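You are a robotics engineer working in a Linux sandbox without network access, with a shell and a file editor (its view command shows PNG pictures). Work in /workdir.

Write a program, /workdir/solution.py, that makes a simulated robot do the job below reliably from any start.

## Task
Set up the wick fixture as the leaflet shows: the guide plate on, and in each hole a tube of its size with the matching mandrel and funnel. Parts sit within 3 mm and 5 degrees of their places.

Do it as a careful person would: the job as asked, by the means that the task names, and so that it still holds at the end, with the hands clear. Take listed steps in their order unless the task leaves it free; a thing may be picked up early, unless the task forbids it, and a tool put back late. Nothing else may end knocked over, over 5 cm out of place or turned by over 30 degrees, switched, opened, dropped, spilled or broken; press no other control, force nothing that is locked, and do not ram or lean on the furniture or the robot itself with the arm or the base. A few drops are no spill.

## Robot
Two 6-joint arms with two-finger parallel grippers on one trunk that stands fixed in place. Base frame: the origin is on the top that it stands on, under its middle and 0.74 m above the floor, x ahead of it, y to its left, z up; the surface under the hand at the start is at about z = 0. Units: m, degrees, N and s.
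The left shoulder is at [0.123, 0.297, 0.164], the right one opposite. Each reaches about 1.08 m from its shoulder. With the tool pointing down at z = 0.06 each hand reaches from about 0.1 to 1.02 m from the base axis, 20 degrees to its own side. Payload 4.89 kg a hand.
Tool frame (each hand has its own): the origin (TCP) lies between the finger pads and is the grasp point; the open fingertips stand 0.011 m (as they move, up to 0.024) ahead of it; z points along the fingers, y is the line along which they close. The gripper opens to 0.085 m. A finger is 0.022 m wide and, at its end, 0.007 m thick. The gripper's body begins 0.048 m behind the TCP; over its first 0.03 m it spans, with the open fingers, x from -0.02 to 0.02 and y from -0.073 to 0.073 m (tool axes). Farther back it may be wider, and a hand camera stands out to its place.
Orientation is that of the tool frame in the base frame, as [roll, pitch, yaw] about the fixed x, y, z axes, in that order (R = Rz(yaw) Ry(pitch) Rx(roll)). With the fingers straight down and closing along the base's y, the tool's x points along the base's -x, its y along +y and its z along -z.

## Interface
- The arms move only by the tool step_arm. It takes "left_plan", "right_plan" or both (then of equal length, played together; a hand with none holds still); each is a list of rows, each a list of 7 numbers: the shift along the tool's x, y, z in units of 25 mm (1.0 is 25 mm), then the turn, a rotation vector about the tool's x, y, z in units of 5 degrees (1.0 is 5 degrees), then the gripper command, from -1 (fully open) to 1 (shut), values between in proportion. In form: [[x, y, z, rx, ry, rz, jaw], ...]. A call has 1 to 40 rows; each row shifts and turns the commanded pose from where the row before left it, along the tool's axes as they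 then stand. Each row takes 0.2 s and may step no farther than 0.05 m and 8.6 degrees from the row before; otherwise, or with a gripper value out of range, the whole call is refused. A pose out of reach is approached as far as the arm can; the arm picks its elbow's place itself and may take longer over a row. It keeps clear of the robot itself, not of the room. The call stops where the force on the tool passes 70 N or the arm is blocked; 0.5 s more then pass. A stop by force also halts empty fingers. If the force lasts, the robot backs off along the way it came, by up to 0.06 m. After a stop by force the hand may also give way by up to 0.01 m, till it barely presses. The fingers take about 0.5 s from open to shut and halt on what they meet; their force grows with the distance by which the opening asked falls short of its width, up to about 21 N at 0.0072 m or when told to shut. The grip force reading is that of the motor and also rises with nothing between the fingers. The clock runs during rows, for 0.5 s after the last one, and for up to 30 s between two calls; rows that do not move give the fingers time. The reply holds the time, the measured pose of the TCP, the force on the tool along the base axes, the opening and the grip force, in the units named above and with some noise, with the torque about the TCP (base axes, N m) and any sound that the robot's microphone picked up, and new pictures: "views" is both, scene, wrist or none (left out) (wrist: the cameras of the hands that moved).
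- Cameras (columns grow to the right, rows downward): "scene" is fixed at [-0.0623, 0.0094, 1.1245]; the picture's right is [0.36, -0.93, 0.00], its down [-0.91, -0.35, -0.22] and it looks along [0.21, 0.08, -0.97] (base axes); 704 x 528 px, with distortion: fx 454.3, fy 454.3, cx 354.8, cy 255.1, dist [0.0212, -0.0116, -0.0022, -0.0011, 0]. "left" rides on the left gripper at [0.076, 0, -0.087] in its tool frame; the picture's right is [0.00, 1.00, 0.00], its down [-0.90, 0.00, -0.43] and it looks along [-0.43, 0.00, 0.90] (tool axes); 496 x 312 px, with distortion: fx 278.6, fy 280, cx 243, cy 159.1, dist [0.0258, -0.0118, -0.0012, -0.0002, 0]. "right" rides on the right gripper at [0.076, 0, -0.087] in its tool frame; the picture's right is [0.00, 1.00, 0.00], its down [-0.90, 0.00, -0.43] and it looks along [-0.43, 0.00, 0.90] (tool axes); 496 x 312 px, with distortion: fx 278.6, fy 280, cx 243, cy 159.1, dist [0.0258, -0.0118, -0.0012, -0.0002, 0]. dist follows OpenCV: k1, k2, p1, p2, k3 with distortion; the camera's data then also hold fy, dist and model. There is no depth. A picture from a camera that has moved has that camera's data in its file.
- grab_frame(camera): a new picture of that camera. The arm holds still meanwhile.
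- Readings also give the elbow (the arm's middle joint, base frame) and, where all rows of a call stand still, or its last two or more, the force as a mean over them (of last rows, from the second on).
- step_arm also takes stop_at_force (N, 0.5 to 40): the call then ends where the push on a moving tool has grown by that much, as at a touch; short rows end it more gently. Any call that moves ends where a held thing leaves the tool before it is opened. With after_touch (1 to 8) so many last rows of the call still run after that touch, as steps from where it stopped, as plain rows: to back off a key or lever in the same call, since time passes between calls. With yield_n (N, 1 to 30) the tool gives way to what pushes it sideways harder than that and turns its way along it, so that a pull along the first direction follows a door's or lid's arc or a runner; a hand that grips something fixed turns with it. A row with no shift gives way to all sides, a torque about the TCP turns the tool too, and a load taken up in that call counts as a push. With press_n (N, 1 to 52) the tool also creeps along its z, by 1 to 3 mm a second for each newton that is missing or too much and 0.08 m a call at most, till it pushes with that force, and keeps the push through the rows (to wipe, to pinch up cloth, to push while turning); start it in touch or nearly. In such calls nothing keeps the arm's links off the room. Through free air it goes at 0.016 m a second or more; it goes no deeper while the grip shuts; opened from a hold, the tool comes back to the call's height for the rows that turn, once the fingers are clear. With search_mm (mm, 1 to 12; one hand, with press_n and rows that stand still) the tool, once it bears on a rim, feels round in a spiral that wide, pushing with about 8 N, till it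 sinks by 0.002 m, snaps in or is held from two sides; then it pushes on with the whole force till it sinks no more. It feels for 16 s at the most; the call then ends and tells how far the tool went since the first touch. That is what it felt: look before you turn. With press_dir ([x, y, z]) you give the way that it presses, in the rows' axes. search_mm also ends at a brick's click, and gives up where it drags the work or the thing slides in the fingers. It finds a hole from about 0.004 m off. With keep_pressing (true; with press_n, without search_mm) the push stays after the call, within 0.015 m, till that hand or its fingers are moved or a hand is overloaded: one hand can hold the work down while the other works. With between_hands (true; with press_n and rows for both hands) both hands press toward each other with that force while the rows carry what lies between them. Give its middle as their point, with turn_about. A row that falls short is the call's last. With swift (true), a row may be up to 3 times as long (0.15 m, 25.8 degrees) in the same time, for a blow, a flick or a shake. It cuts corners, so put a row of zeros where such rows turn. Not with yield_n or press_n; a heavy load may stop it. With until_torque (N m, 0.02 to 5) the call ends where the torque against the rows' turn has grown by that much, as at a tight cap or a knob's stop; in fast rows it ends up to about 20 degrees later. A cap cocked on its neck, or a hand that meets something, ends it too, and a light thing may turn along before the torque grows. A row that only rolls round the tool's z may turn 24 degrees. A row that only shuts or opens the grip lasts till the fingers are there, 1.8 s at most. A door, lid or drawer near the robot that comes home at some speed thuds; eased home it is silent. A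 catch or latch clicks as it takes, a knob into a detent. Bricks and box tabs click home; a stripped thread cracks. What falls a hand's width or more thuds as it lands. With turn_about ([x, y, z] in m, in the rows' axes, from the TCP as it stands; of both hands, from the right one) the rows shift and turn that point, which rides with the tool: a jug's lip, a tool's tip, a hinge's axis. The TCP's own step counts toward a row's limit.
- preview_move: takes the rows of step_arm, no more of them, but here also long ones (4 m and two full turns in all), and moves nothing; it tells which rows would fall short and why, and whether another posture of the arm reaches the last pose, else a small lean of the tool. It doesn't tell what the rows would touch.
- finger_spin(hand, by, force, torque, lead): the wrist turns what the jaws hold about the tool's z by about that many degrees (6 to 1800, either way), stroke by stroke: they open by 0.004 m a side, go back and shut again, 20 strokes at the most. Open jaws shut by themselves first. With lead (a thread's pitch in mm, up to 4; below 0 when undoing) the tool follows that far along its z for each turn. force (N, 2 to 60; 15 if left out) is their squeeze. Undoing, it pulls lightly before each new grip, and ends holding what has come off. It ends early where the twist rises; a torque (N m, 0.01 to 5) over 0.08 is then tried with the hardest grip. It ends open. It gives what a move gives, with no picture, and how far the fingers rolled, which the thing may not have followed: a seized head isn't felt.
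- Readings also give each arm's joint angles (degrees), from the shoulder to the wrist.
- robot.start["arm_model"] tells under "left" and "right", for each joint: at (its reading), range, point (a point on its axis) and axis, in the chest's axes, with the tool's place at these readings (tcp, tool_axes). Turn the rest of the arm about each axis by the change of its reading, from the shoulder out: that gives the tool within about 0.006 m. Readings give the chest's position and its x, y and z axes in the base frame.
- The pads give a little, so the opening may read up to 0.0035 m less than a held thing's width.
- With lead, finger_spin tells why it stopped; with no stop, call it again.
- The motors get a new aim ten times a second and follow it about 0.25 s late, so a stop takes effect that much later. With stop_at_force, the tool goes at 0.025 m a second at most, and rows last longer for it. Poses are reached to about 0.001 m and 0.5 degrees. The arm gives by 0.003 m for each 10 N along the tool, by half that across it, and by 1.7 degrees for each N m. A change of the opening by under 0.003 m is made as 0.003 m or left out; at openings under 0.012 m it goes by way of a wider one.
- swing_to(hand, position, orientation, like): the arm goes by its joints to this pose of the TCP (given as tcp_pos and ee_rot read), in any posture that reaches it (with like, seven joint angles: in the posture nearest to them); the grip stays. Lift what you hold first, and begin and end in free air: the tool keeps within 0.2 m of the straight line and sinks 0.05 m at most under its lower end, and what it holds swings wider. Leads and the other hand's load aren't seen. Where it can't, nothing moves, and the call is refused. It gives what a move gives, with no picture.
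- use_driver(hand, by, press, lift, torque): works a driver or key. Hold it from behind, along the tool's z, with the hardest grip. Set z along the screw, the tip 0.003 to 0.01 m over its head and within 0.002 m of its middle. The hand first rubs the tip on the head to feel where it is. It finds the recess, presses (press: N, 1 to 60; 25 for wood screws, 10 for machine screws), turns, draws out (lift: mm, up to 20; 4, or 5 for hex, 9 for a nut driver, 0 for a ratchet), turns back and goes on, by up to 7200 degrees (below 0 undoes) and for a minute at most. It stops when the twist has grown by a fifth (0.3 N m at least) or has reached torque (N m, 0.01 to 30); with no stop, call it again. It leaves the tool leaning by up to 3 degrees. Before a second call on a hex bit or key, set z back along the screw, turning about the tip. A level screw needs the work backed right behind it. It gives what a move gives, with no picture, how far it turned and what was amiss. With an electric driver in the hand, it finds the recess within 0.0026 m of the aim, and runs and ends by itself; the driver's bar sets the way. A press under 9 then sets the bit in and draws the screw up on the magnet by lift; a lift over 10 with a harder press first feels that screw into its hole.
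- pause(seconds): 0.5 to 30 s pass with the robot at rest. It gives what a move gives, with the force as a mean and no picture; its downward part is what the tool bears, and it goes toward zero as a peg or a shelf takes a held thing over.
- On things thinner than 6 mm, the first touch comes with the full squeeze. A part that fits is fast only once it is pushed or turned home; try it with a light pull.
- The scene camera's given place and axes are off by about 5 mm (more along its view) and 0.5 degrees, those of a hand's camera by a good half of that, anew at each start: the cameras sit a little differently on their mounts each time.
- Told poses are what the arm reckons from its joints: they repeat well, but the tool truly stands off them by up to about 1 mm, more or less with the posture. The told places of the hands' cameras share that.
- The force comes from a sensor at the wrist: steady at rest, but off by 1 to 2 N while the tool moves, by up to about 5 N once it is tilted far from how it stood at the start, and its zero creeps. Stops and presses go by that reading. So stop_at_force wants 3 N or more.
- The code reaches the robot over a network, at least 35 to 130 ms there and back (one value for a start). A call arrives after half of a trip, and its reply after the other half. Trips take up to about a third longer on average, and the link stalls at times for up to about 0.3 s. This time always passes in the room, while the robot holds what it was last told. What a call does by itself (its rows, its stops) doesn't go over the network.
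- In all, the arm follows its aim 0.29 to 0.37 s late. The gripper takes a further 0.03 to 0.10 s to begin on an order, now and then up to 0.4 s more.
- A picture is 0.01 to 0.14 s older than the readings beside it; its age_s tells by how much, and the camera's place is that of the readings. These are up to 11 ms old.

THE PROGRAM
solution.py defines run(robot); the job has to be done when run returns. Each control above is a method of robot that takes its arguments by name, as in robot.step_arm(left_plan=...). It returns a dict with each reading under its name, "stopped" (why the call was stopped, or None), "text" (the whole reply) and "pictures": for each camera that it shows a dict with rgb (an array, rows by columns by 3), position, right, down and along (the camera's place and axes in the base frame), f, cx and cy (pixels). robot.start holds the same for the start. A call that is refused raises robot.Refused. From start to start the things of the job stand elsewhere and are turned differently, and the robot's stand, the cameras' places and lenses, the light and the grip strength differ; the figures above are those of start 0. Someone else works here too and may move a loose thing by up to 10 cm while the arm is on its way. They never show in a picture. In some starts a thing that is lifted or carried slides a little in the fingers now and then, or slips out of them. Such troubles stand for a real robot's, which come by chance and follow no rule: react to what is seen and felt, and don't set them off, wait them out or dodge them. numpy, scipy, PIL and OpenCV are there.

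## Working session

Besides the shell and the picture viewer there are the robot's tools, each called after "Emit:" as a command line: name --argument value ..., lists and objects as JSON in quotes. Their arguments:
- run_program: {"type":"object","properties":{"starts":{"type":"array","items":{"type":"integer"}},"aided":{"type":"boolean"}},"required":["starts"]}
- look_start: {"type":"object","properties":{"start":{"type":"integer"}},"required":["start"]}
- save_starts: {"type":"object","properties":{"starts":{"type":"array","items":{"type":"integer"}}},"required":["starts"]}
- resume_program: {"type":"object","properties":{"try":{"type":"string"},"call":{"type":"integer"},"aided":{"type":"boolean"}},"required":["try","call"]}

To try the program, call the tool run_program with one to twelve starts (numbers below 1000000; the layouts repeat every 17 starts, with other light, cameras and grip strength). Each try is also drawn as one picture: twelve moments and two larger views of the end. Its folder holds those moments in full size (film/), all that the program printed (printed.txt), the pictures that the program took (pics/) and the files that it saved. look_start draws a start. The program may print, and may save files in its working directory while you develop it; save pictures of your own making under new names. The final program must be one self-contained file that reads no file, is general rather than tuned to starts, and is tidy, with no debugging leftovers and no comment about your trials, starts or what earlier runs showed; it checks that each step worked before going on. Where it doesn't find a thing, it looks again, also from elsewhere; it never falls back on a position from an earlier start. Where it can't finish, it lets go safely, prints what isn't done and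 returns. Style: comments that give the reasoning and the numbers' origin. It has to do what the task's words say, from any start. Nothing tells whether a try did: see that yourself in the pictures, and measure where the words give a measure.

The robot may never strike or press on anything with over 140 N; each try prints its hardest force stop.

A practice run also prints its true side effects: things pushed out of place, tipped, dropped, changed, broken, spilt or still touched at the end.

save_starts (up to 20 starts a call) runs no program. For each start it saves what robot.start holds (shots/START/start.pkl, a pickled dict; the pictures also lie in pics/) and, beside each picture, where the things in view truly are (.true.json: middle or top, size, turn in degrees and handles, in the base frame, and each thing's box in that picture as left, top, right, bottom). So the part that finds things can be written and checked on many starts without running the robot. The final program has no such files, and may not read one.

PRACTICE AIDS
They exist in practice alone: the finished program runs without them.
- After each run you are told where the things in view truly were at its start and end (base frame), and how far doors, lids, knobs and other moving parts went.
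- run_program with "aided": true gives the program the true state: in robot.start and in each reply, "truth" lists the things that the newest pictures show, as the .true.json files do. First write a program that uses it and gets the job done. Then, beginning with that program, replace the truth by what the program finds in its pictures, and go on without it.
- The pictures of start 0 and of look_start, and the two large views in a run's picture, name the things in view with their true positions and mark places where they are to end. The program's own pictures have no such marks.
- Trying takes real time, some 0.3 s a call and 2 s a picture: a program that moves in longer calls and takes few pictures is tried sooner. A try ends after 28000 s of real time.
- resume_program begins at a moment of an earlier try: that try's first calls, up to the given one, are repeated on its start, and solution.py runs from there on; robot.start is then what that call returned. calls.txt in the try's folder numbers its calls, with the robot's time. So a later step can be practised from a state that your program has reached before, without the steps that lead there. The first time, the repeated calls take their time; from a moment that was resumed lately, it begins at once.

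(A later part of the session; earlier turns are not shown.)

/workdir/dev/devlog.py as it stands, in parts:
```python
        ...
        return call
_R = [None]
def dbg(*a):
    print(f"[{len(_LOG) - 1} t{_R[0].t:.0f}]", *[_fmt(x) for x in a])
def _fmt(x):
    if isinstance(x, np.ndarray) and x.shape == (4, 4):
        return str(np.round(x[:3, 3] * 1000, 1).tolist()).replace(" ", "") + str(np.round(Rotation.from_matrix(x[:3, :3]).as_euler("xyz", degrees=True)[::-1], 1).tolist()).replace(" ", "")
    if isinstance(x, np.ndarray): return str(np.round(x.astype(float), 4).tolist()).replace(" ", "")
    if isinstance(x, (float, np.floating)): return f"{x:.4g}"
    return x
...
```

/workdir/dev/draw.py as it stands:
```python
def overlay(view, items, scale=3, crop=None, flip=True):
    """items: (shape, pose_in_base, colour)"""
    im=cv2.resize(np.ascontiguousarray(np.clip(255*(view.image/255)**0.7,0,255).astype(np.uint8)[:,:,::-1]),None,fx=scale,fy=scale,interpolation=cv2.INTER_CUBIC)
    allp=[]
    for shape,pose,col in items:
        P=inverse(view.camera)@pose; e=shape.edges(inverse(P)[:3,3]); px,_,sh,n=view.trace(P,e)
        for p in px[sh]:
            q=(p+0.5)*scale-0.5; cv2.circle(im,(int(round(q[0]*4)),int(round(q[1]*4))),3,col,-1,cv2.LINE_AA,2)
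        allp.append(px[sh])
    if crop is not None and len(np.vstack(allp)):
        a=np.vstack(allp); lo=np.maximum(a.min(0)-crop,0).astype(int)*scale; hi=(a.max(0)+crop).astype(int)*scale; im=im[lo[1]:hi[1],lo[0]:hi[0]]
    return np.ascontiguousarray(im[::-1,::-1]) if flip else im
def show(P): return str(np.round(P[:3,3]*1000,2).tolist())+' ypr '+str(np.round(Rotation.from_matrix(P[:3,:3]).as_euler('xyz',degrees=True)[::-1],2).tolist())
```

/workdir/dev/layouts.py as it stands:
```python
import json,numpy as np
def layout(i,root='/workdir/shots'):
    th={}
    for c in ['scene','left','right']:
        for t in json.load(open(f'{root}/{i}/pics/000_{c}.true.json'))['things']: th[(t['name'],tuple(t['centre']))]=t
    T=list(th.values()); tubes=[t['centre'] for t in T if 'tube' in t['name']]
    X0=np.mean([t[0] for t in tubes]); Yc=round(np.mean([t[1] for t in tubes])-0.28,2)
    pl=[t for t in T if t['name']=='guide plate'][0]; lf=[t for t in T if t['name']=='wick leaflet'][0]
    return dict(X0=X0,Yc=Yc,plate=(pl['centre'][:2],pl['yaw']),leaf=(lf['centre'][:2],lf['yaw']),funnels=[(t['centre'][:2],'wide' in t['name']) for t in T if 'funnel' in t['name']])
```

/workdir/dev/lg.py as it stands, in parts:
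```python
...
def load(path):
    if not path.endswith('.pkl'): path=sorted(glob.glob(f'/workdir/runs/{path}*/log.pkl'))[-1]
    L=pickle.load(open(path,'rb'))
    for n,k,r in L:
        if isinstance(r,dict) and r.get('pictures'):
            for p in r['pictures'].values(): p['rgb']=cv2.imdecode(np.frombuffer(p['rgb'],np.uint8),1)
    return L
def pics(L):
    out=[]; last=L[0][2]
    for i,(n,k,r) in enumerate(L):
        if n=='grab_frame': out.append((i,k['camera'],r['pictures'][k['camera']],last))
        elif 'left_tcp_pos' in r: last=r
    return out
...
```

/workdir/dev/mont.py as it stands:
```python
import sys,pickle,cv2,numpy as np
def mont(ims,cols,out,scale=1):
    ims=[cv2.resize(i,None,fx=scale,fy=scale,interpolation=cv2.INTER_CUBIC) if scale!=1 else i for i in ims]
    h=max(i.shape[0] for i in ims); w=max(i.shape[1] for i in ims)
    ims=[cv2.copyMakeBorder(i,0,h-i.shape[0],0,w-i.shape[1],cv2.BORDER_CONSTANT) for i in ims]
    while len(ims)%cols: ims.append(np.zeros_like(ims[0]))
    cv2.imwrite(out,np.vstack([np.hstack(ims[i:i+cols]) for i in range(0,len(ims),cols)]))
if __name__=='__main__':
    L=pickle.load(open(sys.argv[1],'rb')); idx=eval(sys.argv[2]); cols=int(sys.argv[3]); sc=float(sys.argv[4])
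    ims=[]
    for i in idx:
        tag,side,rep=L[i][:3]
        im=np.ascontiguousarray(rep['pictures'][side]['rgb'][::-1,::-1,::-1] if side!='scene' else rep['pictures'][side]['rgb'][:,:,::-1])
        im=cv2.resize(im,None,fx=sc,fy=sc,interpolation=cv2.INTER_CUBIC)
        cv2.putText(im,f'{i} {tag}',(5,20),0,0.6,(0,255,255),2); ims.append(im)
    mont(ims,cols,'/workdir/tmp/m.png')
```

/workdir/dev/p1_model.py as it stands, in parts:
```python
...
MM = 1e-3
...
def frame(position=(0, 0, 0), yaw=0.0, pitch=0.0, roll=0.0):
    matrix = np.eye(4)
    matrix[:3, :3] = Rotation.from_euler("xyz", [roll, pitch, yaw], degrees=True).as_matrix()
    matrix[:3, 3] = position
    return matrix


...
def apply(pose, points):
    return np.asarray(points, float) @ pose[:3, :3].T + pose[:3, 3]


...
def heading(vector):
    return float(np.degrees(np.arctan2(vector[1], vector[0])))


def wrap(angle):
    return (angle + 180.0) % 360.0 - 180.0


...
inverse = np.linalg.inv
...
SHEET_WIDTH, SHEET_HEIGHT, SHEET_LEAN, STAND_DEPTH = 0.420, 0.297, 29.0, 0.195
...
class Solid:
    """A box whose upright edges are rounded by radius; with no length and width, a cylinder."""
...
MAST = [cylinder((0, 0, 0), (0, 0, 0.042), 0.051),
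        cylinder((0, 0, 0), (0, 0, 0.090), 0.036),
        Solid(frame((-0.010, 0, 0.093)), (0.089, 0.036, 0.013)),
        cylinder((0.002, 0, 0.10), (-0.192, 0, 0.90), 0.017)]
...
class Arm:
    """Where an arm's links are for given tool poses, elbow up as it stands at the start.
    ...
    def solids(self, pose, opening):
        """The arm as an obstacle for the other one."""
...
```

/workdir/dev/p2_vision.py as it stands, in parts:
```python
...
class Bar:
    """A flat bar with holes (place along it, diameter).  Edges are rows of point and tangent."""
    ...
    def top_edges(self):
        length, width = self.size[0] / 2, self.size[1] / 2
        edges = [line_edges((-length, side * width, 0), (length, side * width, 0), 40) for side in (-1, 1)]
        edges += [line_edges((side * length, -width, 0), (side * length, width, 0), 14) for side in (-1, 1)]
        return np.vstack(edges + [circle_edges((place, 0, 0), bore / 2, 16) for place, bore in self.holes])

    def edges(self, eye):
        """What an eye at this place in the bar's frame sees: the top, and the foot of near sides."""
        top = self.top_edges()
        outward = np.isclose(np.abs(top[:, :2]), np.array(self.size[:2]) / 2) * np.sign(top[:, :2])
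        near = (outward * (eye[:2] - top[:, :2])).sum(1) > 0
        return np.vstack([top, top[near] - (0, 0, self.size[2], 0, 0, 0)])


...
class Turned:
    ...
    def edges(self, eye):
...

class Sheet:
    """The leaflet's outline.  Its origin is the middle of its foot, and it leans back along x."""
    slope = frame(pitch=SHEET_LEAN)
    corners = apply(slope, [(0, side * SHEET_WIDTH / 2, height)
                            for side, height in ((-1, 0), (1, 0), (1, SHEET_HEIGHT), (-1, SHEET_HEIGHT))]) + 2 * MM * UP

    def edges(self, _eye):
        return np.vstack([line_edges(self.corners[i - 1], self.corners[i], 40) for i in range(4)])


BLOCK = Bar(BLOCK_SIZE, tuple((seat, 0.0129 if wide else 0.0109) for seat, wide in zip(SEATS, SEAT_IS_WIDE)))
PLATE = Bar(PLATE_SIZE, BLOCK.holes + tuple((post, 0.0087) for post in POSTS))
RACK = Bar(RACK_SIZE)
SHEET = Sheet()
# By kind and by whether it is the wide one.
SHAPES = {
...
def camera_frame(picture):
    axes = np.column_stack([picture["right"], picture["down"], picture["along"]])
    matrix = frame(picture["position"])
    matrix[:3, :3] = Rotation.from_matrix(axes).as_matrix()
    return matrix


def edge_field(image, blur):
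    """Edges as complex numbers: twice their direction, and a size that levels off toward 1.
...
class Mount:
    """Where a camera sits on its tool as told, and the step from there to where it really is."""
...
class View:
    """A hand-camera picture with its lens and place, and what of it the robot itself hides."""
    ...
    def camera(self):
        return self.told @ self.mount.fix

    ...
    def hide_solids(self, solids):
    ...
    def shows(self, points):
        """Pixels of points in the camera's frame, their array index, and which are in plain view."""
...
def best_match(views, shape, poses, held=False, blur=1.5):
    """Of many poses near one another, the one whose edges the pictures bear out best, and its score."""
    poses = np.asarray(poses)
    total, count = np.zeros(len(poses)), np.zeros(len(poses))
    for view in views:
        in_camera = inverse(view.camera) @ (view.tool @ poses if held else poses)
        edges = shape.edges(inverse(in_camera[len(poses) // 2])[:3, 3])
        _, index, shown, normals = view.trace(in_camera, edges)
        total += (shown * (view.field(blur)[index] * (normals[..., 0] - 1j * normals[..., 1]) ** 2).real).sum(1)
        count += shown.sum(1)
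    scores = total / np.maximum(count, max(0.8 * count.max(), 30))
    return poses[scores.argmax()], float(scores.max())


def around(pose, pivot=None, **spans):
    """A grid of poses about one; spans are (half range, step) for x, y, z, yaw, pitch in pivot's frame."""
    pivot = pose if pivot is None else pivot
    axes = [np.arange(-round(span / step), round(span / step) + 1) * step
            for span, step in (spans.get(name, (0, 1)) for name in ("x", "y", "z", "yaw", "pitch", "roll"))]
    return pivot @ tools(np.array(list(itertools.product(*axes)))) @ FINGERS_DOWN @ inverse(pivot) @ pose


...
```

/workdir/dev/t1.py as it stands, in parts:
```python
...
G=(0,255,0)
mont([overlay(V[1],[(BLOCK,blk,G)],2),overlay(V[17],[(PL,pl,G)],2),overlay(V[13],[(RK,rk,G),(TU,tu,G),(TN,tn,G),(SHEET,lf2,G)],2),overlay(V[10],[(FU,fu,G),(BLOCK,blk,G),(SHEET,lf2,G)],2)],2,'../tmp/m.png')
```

View /workdir/tmp/m.png

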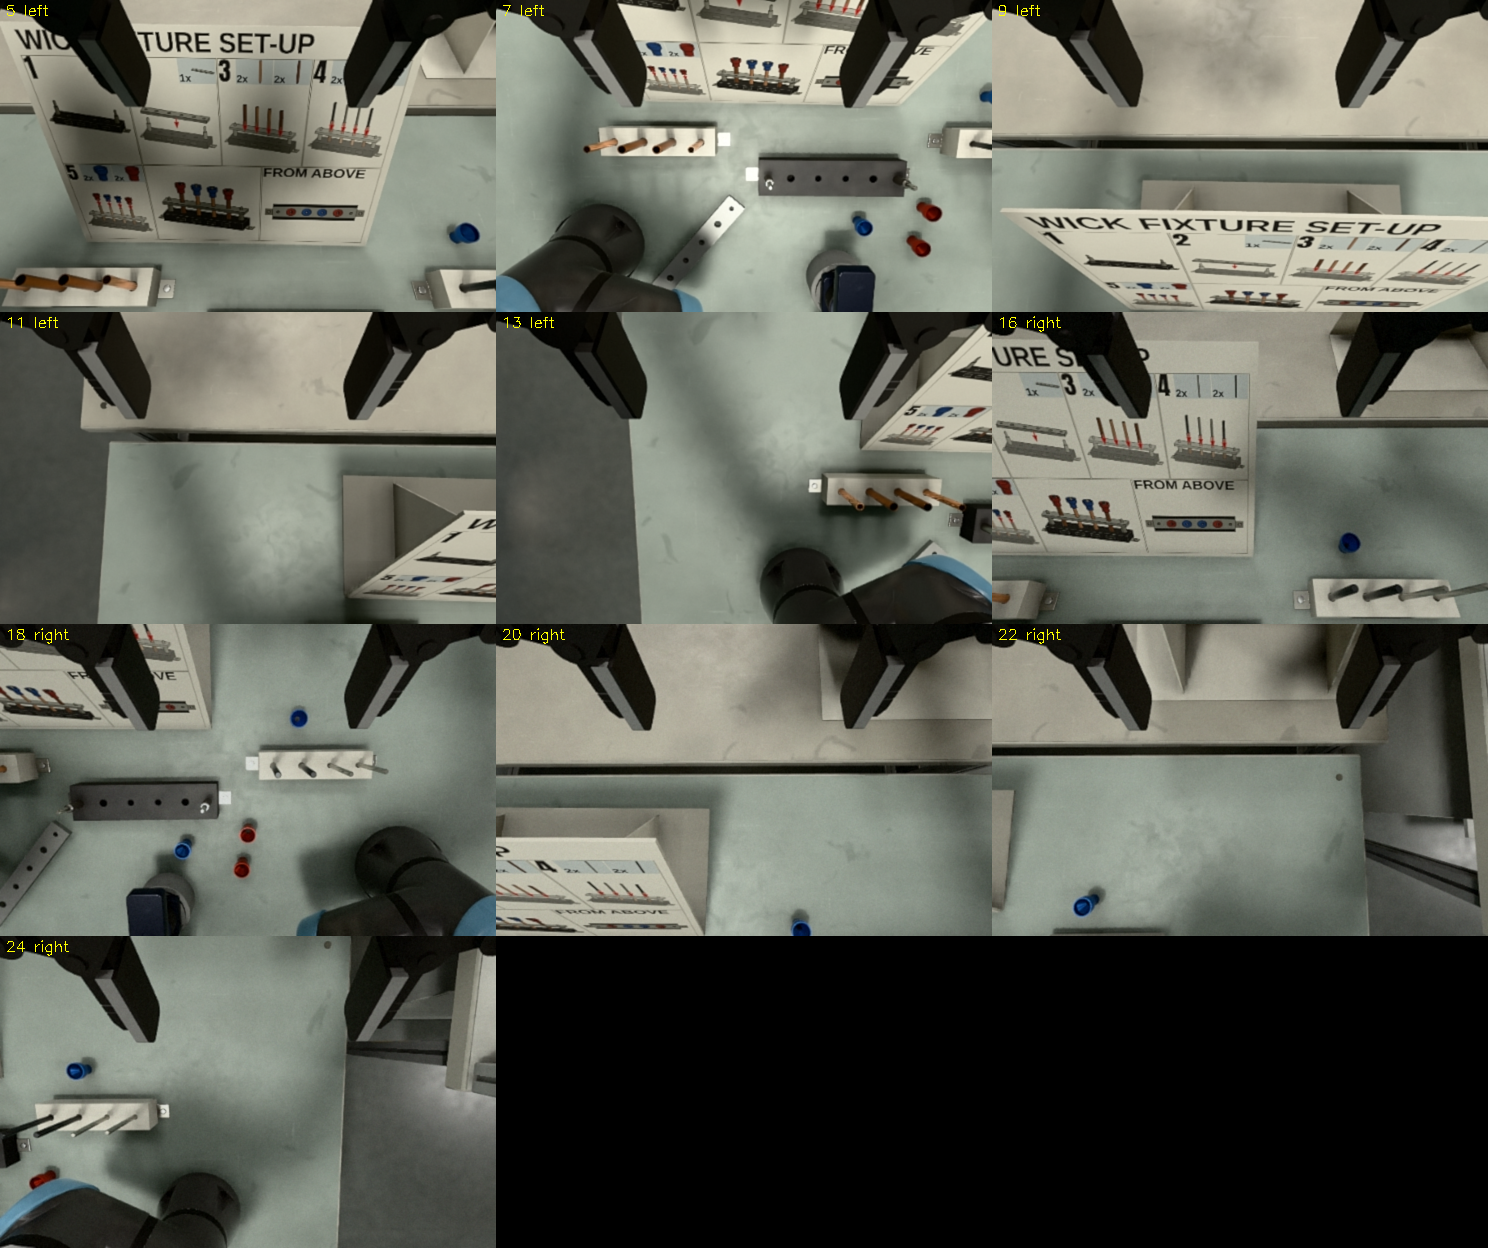

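```bash
cd /workdir/dev; python - <<'E'
s=open('devlog.py').read()
s=s.replace('''    print(f"[{len(_LOG) - 1} t{_R[0].t:.0f}]", *[_fmt(x) for x in a])''','''    print(f"[{len(_LOG) - 1} t{_R[0].t:.0f}]", *[_fmt(x) for x in a], file=_OUT, flush=True)''')
s=s.replace('_R = [None]','_R = [None]\n_OUT = open("debug.txt", "w")')
open('devlog.py','w').write(s)
E
cat > p4_search.py <<'E'


# ------------------------------------------------------------------- searching the whole table

CELL = 3 * MM           # two pixels of a survey picture
CORNER = np.array([-0.20, -0.76])
CELLS = (540, 360)      # rows along y, columns along x: all that the arms can reach ahead


def from_above(views, height, measure):
    """Map measure(image) onto a level plane: its mean over the views that see each cell, and which are seen."""
    rows, columns = np.indices(CELLS)
    plane = np.stack([CORNER[0] + CELL * columns, CORNER[1] + CELL * rows, np.full(CELLS, height)], axis=-1)
    total, count = 0, np.zeros(CELLS, np.float32)
    for view in views:
        pixels, _, shown = view.shows(apply(inverse(view.camera), plane))
        # Blur first, so that a close picture's fine detail is not sampled at random.
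        blur = 0.4 * CELL * view.focal[0] / max(view.camera[2, 3] - height, 0.05)
        flat = cv2.remap(cv2.GaussianBlur(view.image, (0, 0), blur), pixels.astype(np.float32), None,
                         cv2.INTER_LINEAR, borderMode=cv2.BORDER_REPLICATE)
        total, count = total + shown * measure(flat), count + shown
    return total / np.maximum(count, 1), (count > 0).astype(np.float32)


def peaks(scores, count, apart):
    """Indices of the highest local maxima, at least apart metres from each other."""
    scores, found = scores.copy(), []
    rows, columns = np.indices(CELLS)
    for _ in range(count):
        row, column = np.unravel_index(scores.argmax(), CELLS)
        found.append((row, column))
        scores[np.hypot(rows - row, columns - column) < apart / CELL] = -np.inf
    return found


def outline_candidates(views, edges, height, yaws, count):
    """The places on the table where level edges, with their origin at this height, fit best."""
    levels = np.unique(edges[:, 2])
    maps = [[fft.fft2(layer) for layer in from_above(views, height + level, lambda flat: edge_field(flat, 1.0))]
            for level in levels]
    best, best_yaw = np.full(CELLS, -1.0), np.zeros(CELLS)
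    for yaw in yaws:
        agreement = seen = 0
        for level, (edge_map, seen_map) in zip(levels, maps):
            points, tangents = (apply(frame(yaw=yaw), part) for part in np.hsplit(edges[edges[:, 2] == level], 2))
            cells = tuple(np.round(-points[:, 1::-1] / CELL).astype(int).T)
            template, where = np.zeros(CELLS, np.complex64), np.zeros(CELLS, np.float32)
            np.add.at(template, cells, -(tangents[:, 0] - 1j * tangents[:, 1]) ** 2)
            np.add.at(where, cells, 1)
            agreement, seen = agreement + edge_map * fft.fft2(template), seen + seen_map * fft.fft2(where)
        # Up to a third of an outline may be hidden without loss.
        scores = fft.ifft2(agreement).real / np.maximum(fft.ifft2(seen).real, 0.67 * len(edges))
        best_yaw[scores > best] = yaw
        best = np.maximum(best, scores)
    return [frame((*(CORNER + CELL * np.array(cell[::-1])), height), best_yaw[cell]) for cell in peaks(best, count, 0.02)]


def find_bars(views, shape, count):
    """Poses and scores of a bar lying on the table, best first, each at a place of its own."""
    matches = [best_match(views, shape, around(pose, x=(0.006, 0.002), y=(0.004, 0.002), yaw=(2, 1)))
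               for pose in outline_candidates(views, shape.top_edges(), shape.size[2], np.arange(0, 180, 2), count)]
    found = []
    for pose, score in sorted(matches, key=lambda match: -match[1]):
        if all((np.abs(inverse(other) @ pose)[:2, 3] > shape.size[:2]).any() for other, _ in found):
            found.append((pose, score))
    return found


def find_sheet(views):
    """The leaflet, which faces the robot: by its top and its foot, then by its whole outline."""
    level = SHEET.edges(None)
    level = level[np.abs(level[:, 5]) < 0.1]
    matches = [best_match(views, SHEET, around(pose, x=(0.006, 0.003), y=(0.09, 0.003), yaw=(1, 1)))
               for pose in outline_candidates(views, level, 0.0, np.arange(-30, 31), 12)]
    return max(matches, key=lambda match: match[1])


def tint(image, wide):
    """How red (wide funnels) or blue (narrow ones) each pixel is; copper and grey give about 0."""
    red, green, blue = np.moveaxis(image, -1, 0)
    excess = red - 2.2 * green + 0.4 * blue if wide else blue - 0.9 * green - 0.9 * red
    return np.clip(4 * excess / (red + green + blue + 40), 0, 1)


def funnel_candidates(views, wide, count):
    """Places and strengths of spots of a funnel's colour and size."""
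    colour, _ = from_above(views, 0.018, lambda flat: tint(flat, wide))
    # A spot some 30 mm across, less its surroundings, so that a large coloured thing gives nothing.
    spots = ndimage.gaussian_filter(colour, 0.008 / CELL) - 2 * ndimage.gaussian_filter(colour, 0.030 / CELL)
    return [(CORNER + CELL * np.array(cell[::-1]), spots[cell]) for cell in peaks(spots, count, 0.025)]
E
cat > t2.py <<'E'
for f in ['p1_model.py','p2_vision.py','p4_search.py','draw.py']: exec(open(f).read())
import time,sys,lg
from layouts import layout
from mont import mont
def rp(r,s):
    a,b,c=r[s+'_ee_rot']; return frame(r[s+'_tcp_pos'],c,b,a)
def views(L):
    st=L[0][2]; M={s:Mount(inverse(rp(st,s))@camera_frame(st['pictures'][s])) for s in ['left','right']}
    A={'left':Arm((.06,.42)),'right':Arm((.06,-.42))}; V=[]
    for i,s,p,last in lg.pics(L):
        v=View(p,M[s],last[s+'_gripper_width']); o='left' if s=='right' else 'right'
        v.hide_solids(MAST+A[s].solids(rp(last,s),.085)[:5]+A[o].solids(rp(last,o),.085)); v.side=s; V.append(v)
    return V
def f(m,t): return f"{(m[0][:2,3]-t[:2,3])*1000} {wrap(2*(heading(m[0][:2,0])-heading(t[:2,0])))/2:.0f} s{m[1]:.2f}"
np.set_printoptions(precision=0,suppress=True)
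if __name__=='__main__':
  for n in eval(sys.argv[1]):
    L=lg.load(f'009_start{n}'); V=views(L); l=layout(n%17); X0,Yc=l['X0'],l['Yc']; t0=time.time()
    lf=frame((*l['leaf'][0],0),l['leaf'][1]+90)@frame((-0.0965,0,0))
    m=find_sheet(V); out=[n,'leaf',f(m,lf)]
    for v in V: v.hide_solids([Solid(m[0]@SHEET.slope@frame((0.005,0,(k+.5)*SHEET_HEIGHT/6)),(0.006,0.215,SHEET_HEIGHT/12)) for k in range(6)])
    b=find_bars(V,BLOCK,6); out+=['| blk',f(b[0],frame((X0-.06,Yc,0),90)),[round(x[1],2) for x in b[1:2]]]
    r=find_bars(V,RACK,16); out+=['| rack',[f(x,frame((X0,Yc+.28*np.sign(x[0][1,3]-Yc),0),90)) for x in r[:3]]]
    p=find_bars(V,PLATE,16); out+=['| plate',[f(x,frame((*l['plate'][0],0),l['plate'][1])) for x in p[:2]]]
    print(*out,round(time.time()-t0))
    o=[]
    for w in (True,False):
        for c,s in funnel_candidates(V,w,3): o.append(f"{min(np.linalg.norm(c-q) for q,ww in l['funnels'] if ww==w)*1000:.0f}:{s:.2f}")
    print('     ',o)
E
python t2.py "range(17,29)"
```

```text
17 leaf [ 257. -341.] -8 s0.64 | blk [-2.  0.] 0 s0.85 [] | rack ['[-2. -1.] 0 s0.71', '[-1. -2.] 0 s0.68', '[  39. -443.] -90 s0.63'] | plate ['[-1. -1.] 0 s0.75', '[ 510. -580.] -15 s0.73'] 8
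      ['2:0.40', '3:0.34', '424:0.08', '7:0.43', '5:0.38', '313:0.04']
18 leaf [ 247. -464.] -3 s0.66 | blk [-3. -4.] 0 s0.65 [0.23] | rack ['[ 327. -200.] -2 s0.67', '[-3.  4.] -1 s0.60', '[-3. -6.] 0 s0.59'] | plate ['[ 563. -747.] -42 s0.84', '[-4.  4.] -1 s0.67'] 8
      ['3:0.43', '4:0.41', '389:0.09', '9:0.40', '9:0.39', '667:0.05']
19 leaf [213. 486.] -1 s0.61 | blk [ 1. -3.] 0 s0.66 [] | rack ['[336. 246.] 4 s0.62', '[-1. -4.] 0 s0.62', '[ 3. -2.] 1 s0.57'] | plate ['[540. 372.] 12 s0.86', '[ 1. -3.] 0 s0.54'] 8
      ['478:0.50', '2:0.39', '179:0.07', '6:0.43', '3:0.43', '465:0.03']
20 leaf [ 237. -533.] 2 s0.66 | blk [-1.  0.] 0 s0.80 [] | rack ['[ 331. -183.] -2 s0.75', '[-3. -2.] 0 s0.70', '[0. 2.] 0 s0.68'] | plate ['[ 619. -679.] 28 s0.73', '[-4. -1.] 1 s0.56'] 8
      ['1:0.43', '5:0.43', '359:0.06', '3:0.53', '7:0.43', '691:0.02']
21 leaf [ 233. -514.] 5 s0.57 | blk [-1. -5.] 0 s0.80 [0.31] | rack ['[-1. -4.] 0 s0.61', '[-3. -4.] 0 s0.60', '[ -52. -257.] 0 s0.41'] | plate ['[-4. -6.] 0 s0.68', '[ 460. -767.] -6 s0.55'] 9
      ['7:0.43', '9:0.35', '449:0.09', '7:0.40', '6:0.39', '522:0.04']
22 leaf [242. 618.] -7 s0.61 | blk [-3. -1.] 0 s0.82 [] | rack ['[325. 318.] -2 s0.71', '[-3. -0.] -1 s0.62', '[-3. -3.] 0 s0.60'] | plate ['[242. 213.] 20 s0.78', '[-2.  2.] 0 s0.60'] 8
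      ['3:0.42', '1:0.39', '220:0.07', '152:0.44', '5:0.35', '480:0.01']
23 leaf [248. 486.] 6 s0.61 | blk [-1. -1.] 0 s0.84 [] | rack ['[-1. -2.] 0 s0.67', '[-2.  0.] 0 s0.64', '[ -69. -250.] 0 s0.43'] | plate ['[-4. -2.] 0 s0.70', '[479. 354.] 7 s0.55'] 8
      ['9:0.49', '9:0.43', '454:0.08', '140:0.39', '5:0.35', '409:0.03']
24 leaf [ 273. -587.] -3 s0.71 | blk [0. 0.] 0 s0.74 [] | rack ['[ 331. -289.] 0 s0.81', '[2. 1.] 1 s0.58', '[-0. -1.] 0 s0.58'] | plate ['[ 594. -683.] -75 s0.82', '[ 2. -0.] 0 s0.51'] 8
      ['5:0.45', '1:0.41', '624:0.11', '1:0.41', '3:0.33', '451:0.03']
25 leaf [228. 584.] 6 s0.61 | blk [-3. -1.] -1 s0.64 [0.39] | rack ['[329. 331.] 3 s0.69', '[-0. -2.] -1 s0.60', '[-8. -3.] 0 s0.55'] | plate ['[577. 289.] -1 s0.62', '[ 1. -1.] -0 s0.59'] 8
      ['4:0.39', '3:0.39', '238:0.12', '2:0.39', '6:0.36', '386:0.06']
26 leaf [ 266. -558.] 1 s0.56 | blk [-1.  0.] 0 s0.75 [] | rack ['[-0.  3.] -1 s0.71', '[ 344. -299.] -1 s0.68', '[0. 1.] 1 s0.62'] | plate ['[ 539. -669.] -49 s0.87', '[-1.  5.] -1 s0.47'] 8
      ['5:0.51', '5:0.46', '521:0.07', '5:0.49', '1:0.45', '492:0.06']
27 leaf [ 242. -366.] 0 s0.64 | blk [ 0. -2.] 0 s0.80 [0.33] | rack ['[-0. -3.] 0 s0.67', '[-2.  0.] 0 s0.60', '[  37. -436.] -90 s0.59'] | plate ['[-1. -4.] 0 s0.86', '[  378. -1225.] -2 s0.51'] 8
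      ['4:0.48', '5:0.41', '438:0.16', '4:0.39', '2:0.35', '396:0.08']
28 leaf [ 246. -453.] 2 s0.63 | blk [ 0. -2.] 1 s0.78 [0.33] | rack ['[ 333. -302.] -1 s0.69', '[ 0. -1.] 1 s0.63', '[-1.  0.] 0 s0.61'] | plate ['[ 577. -619.] -66 s0.84', '[-2.  1.] 0 s0.63'] 8
      ['5:0.49', '4:0.33', '404:0.08', '1:0.42', '2:0.39', '710:0.03']
```

```bash
cd /workdir/dev; cat > t3.py <<'E'
exec(open('t2.py').read().split("if __name__")[0])
ims=[]
for n in (17,26):
    L=lg.load(f'009_start{n}'); V=views(L); l=layout(n%17)
    lf=frame((*l['leaf'][0],0),l['leaf'][1]+90)@frame((-0.0965,0,0))
    b,_=find_bars(V,BLOCK,3)[0]
    for v in (V[0],V[5]):
        u,w=np.meshgrid(np.arange(0.23,-0.23,-0.0007),np.arange(0.32,-0.02,-0.0007))
        P=apply(lf@frame((0,0,.002))@SHEET.slope,np.stack([0*u,u,w],-1))
        px=v.pixels(apply(inverse(v.camera),P)).astype(np.float32)
        im=cv2.remap(v.image,px,None,cv2.INTER_CUBIC).clip(0,255).astype(np.uint8)[:,:,::-1].copy()
        for h in np.arange(0,0.301,0.05): cv2.putText(im,f'-{h*1000:.0f}',(0,int((0.32-h)/.0007)+4),0,0.4,(0,0,255),1)
        for y in np.arange(-.2,0.201,0.05): cv2.putText(im,f'|{y*1000:.0f}',(int((0.23-y)/.0007)-2,12),0,0.4,(0,0,255),1)
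        ims.append(im)
mont(ims,2,'../tmp/m.png')
E
python t3.py
```

```text
(no output)
```

View /workdir/tmp/m.png

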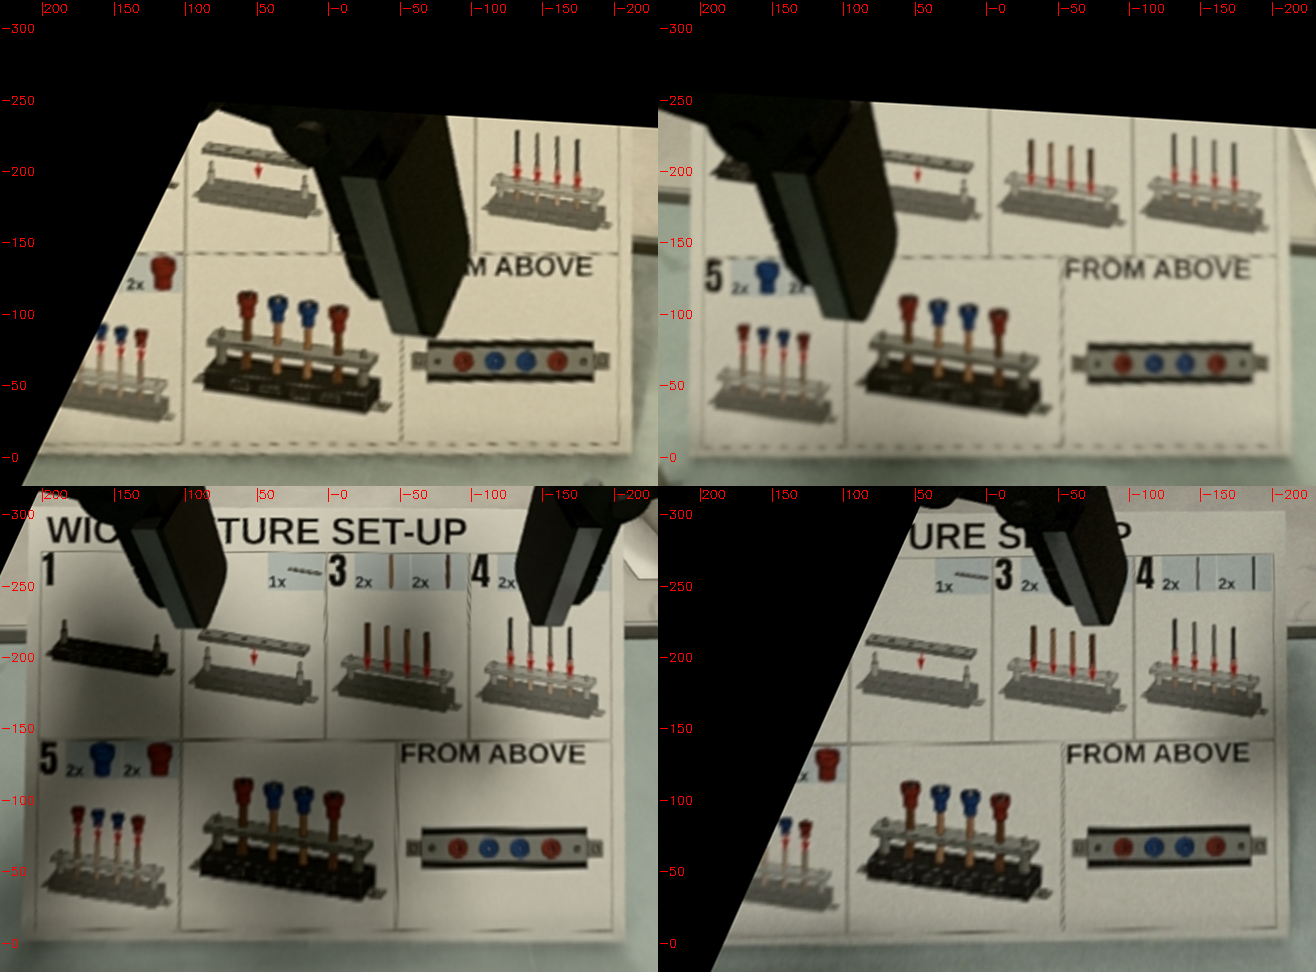

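```bash
cd /workdir/dev; python - <<'E'
s=open('p2_vision.py').read()
a=s.index("class Sheet:"); b=s.index("BLOCK = Bar(")
s=s[:a]+s[b:]
s=s.replace("SHEET = Sheet()\n","")
s=s.replace('''    total, count = np.zeros(len(poses)), np.zeros(len(poses))
''','''    total, count, whole = np.zeros(len(poses)), np.zeros(len(poses)), 1
''').replace('''        count += shown.sum(1)
    scores = total / np.maximum(count, max(0.8 * count.max(), 30))''','''        count, whole = count + shown.sum(1), max(whole, len(edges))
    # A pose must not gain by being mostly out of sight.
    scores = total / np.maximum(count, max(0.8 * count.max(), 0.7 * whole))''')
open('p2_vision.py','w').write(s)
s=open('p4_search.py').read()
a=s.index("def outline_candidates")
s=s[:a]+'''def cell_place(cell):
    return CORNER + CELL * np.array(cell[::-1])


def bar_candidates(views, shape, count):
    """The places on the table where the edges of a bar's top face fit best."""
    edges, height = shape.top_edges(), shape.size[2]
    edge_map, seen_map = map(fft.fft2, from_above(views, height, lambda flat: edge_field(flat, 1.0)))
    best, best_yaw = np.full(CELLS, -1.0), np.zeros(CELLS)
    for yaw in range(0, 180, 2):
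        points, tangents = (apply(frame(yaw=yaw), part) for part in np.hsplit(edges, 2))
        cells = tuple(np.round(-points[:, 1::-1] / CELL).astype(int).T)
        template, where = np.zeros(CELLS, np.complex64), np.zeros(CELLS, np.float32)
        np.add.at(template, cells, -(tangents[:, 0] - 1j * tangents[:, 1]) ** 2)
        np.add.at(where, cells, 1)
        # Up to a quarter of the outline may be hidden without loss.
        scores = (fft.ifft2(edge_map * fft.fft2(template)).real
                  / np.maximum(fft.ifft2(seen_map * fft.fft2(where)).real, 0.75 * len(edges)))
        best_yaw[scores > best] = yaw
        best = np.maximum(best, scores)
    return [frame((*cell_place(cell), height), best_yaw[cell]) for cell in peaks(best, count, 0.025)]


def find_bars(views, shape, count):
    """Poses and scores of a bar lying on the table, best first, each at a place of its own."""
    matches = [best_match(views, shape, around(pose, x=(0.006, 0.002), y=(0.004, 0.002), yaw=(2, 1)))
               for pose in bar_candidates(views, shape, count)]
    found = []
    for pose, score in sorted(matches, key=lambda match: -match[1]):
        if all((np.abs(inverse(other) @ pose)[:2, 3] > shape.size[:2]).any() for other, _ in found):
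            found.append((pose, score))
    return found


def tint(image, red):
    """How red, or else how blue, each pixel is; copper and grey give about 0."""
    reds, greens, blues = np.moveaxis(image, -1, 0)
    excess = reds - 2.2 * greens + 0.4 * blues if red else blues - 0.9 * greens - 0.9 * reds
    return np.clip(4 * excess / (reds + greens + blues + 40), 0, 1)


def spot_map(views, height, red, size):
    """Spots of a colour at a height, less their surroundings, so that a large coloured thing gives none."""
    colour, _ = from_above(views, height, lambda flat: tint(flat, red))
    return ndimage.gaussian_filter(colour, size / CELL) - 2 * ndimage.gaussian_filter(colour, 4 * size / CELL)


def funnel_candidates(views, wide, count):
    """Places and strengths of spots like a funnel: the wide ones are red, the narrow ones blue."""
    spots = spot_map(views, 0.018, wide, 0.008)
    return [(cell_place(cell), spots[cell]) for cell in peaks(spots, count, 0.025)]


# The funnels printed on the leaflet: height up the sheet, and places across it (mm) of red and blue ones.
PRINTED = ((67, (-93, -159), (-115, -137)), (101, (57, -7), (35, 14)), (128, (117,), (158,)))


def find_leaflet(views):
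    """The frame at the middle of the leaflet's foot, with x to its back, and the share of its spots seen."""
    marks = []
    for height, *places in PRINTED:
        for red, across in zip((True, False), places):
            points = apply(frame(pitch=SHEET_LEAN), [(0, place * MM, height * MM) for place in across])
            spots = np.clip(spot_map(views, points[0, 2] + 2 * MM, red, 0.005), 0, None)
            marks += [(point, np.tanh(spots / 0.05)) for point in points]
    best = np.eye(4), 0.0
    for yaw in np.arange(-45, 45.1, 1.0):
        scores = np.mean([np.roll(spots, np.round(-apply(frame(yaw=yaw), point)[1::-1] / CELL).astype(int), (0, 1))
                          for point, spots in marks], axis=0)
        if scores.max() > best[1]:
            best = frame((*cell_place(np.unravel_index(scores.argmax(), CELLS)), 0), yaw), float(scores.max())
    return best
'''
open('p4_search.py','w').write(s)
s=open('t2.py').read()
s=s.replace("find_sheet","find_leaflet").replace("SHEET.slope","frame(pitch=SHEET_LEAN)")
open('t2.py','w').write(s)
E
python t2.py "range(17,29)"
```

```text
17 leaf [ 1. -2.] 0 s0.54 | blk [-2.  0.] 0 s0.85 [0.35] | rack ['[-2. -1.] 0 s0.71', '[-1. -2.] 0 s0.68', '[  39. -443.] -90 s0.63'] | plate ['[-1. -1.] 0 s0.75', '[ 607. -265.] -7 s0.37'] 6
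      ['2:0.42', '3:0.36', '24:0.01', '7:0.45', '5:0.39', '32:0.01']
18 leaf [-2.  1.] -2 s0.58 | blk [-3. -4.] 0 s0.65 [0.33] | rack ['[-3.  4.] -1 s0.60', '[-3. -6.] 0 s0.59', '[-56. 243.] 0 s0.41'] | plate ['[-4.  4.] -1 s0.67', '[ 543. -844.] -47 s0.30'] 6
      ['3:0.45', '4:0.43', '23:0.05', '9:0.41', '9:0.41', '629:0.00']
19 leaf [-1. -3.] 0 s0.73 | blk [ 1. -3.] 0 s0.66 [0.22] | rack ['[-1. -4.] 0 s0.62', '[ 3. -2.] 1 s0.57', '[381. 363.] -62 s0.48'] | plate ['[ 1. -3.] 0 s0.54', '[541. -34.] 14 s0.41'] 6
      ['478:0.52', '2:0.41', '224:0.01', '6:0.45', '3:0.44', '28:0.01']
20 leaf [-1. -2.] 0 s0.49 | blk [-1.  0.] 0 s0.80 [0.48] | rack ['[-3. -2.] 0 s0.70', '[0. 2.] 0 s0.68', '[350. 222.] 0 s0.62'] | plate ['[-4. -1.] 1 s0.56', '[ 593. -307.] 28 s0.37'] 5
      ['1:0.46', '5:0.44', '339:0.01', '3:0.55', '7:0.45', '552:0.00']
21 leaf [-1. -4.] 0 s0.56 | blk [-1. -5.] 0 s0.80 [0.29] | rack ['[-1. -4.] 0 s0.61', '[-3. -4.] 0 s0.60', '[ 328. -256.] -4 s0.55'] | plate ['[-4. -6.] 0 s0.68', '[ 490. -199.] -10 s0.38'] 6
      ['7:0.45', '9:0.37', '336:0.01', '7:0.42', '6:0.40', '647:0.00']
22 leaf [-2. -0.] 0 s0.40 | blk [-3. -1.] 0 s0.82 [0.51] | rack ['[-3. -0.] -1 s0.62', '[-3. -3.] 0 s0.60', '[-54. 245.] 1 s0.41'] | plate ['[-2.  2.] 0 s0.60', '[ 243. -836.] 23 s0.37'] 6
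      ['3:0.44', '1:0.41', '28:0.03', '152:0.46', '5:0.37', '24:0.00']
23 leaf [-4. -3.] 0 s0.55 | blk [-1. -1.] 0 s0.84 [0.45] | rack ['[-1. -2.] 0 s0.67', '[-2.  0.] 0 s0.64', '[287. 145.] 0 s0.52'] | plate ['[-4. -2.] 0 s0.70', '[ 418. -271.] 2 s0.44'] 5
      ['9:0.51', '9:0.45', '420:0.01', '140:0.41', '5:0.36', '773:0.00']
24 leaf [0. 1.] 0 s0.64 | blk [0. 0.] 0 s0.74 [0.4] | rack ['[336.  83.] -4 s0.59', '[2. 1.] 1 s0.58', '[-0. -1.] 0 s0.58'] | plate ['[ 2. -0.] 0 s0.51', '[443. 105.] 18 s0.36'] 5
      ['5:0.47', '1:0.43', '25:0.03', '1:0.43', '3:0.35', '24:0.02']
25 leaf [-3. -1.] -1 s0.53 | blk [-3. -1.] -1 s0.64 [0.38] | rack ['[-0. -2.] -1 s0.60', '[-8. -3.] 0 s0.55', '[198.   9.] 73 s0.42'] | plate ['[ 1. -1.] -0 s0.59', '[ 678. -381.] -7 s0.36'] 5
      ['4:0.41', '3:0.40', '332:0.01', '2:0.41', '6:0.37', '822:0.00']
26 leaf [-1.  3.] 0 s0.57 | blk [-1.  0.] 0 s0.75 [0.35] | rack ['[-0.  3.] -1 s0.71', '[0. 1.] 1 s0.62', '[ 275. -150.] 0 s0.57'] | plate ['[-1.  5.] -1 s0.47', '[ 646. -906.] 45 s0.45'] 5
      ['5:0.53', '5:0.48', '588:0.02', '5:0.51', '1:0.47', '742:0.00']
27 leaf [ 2. -0.] -1 s0.79 | blk [ 0. -2.] 0 s0.80 [0.33] | rack ['[-0. -3.] 0 s0.67', '[-2.  0.] 0 s0.60', '[  37. -436.] -90 s0.59'] | plate ['[-1. -4.] 0 s0.86', '[  378. -1223.] -1 s0.45'] 5
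      ['4:0.50', '5:0.43', '21:0.05', '2:0.49', '4:0.40', '169:0.00']
28 leaf [ 1. -0.] 0 s0.72 | blk [ 0. -2.] 1 s0.78 [0.33] | rack ['[ 0. -1.] 1 s0.63', '[-1.  0.] 0 s0.61', '[332.  92.] 1 s0.54'] | plate ['[-2.  1.] 0 s0.63', '[ 578. -378.] -65 s0.39'] 5
      ['5:0.51', '4:0.35', '406:0.01', '1:0.44', '2:0.41', '638:0.00']
```

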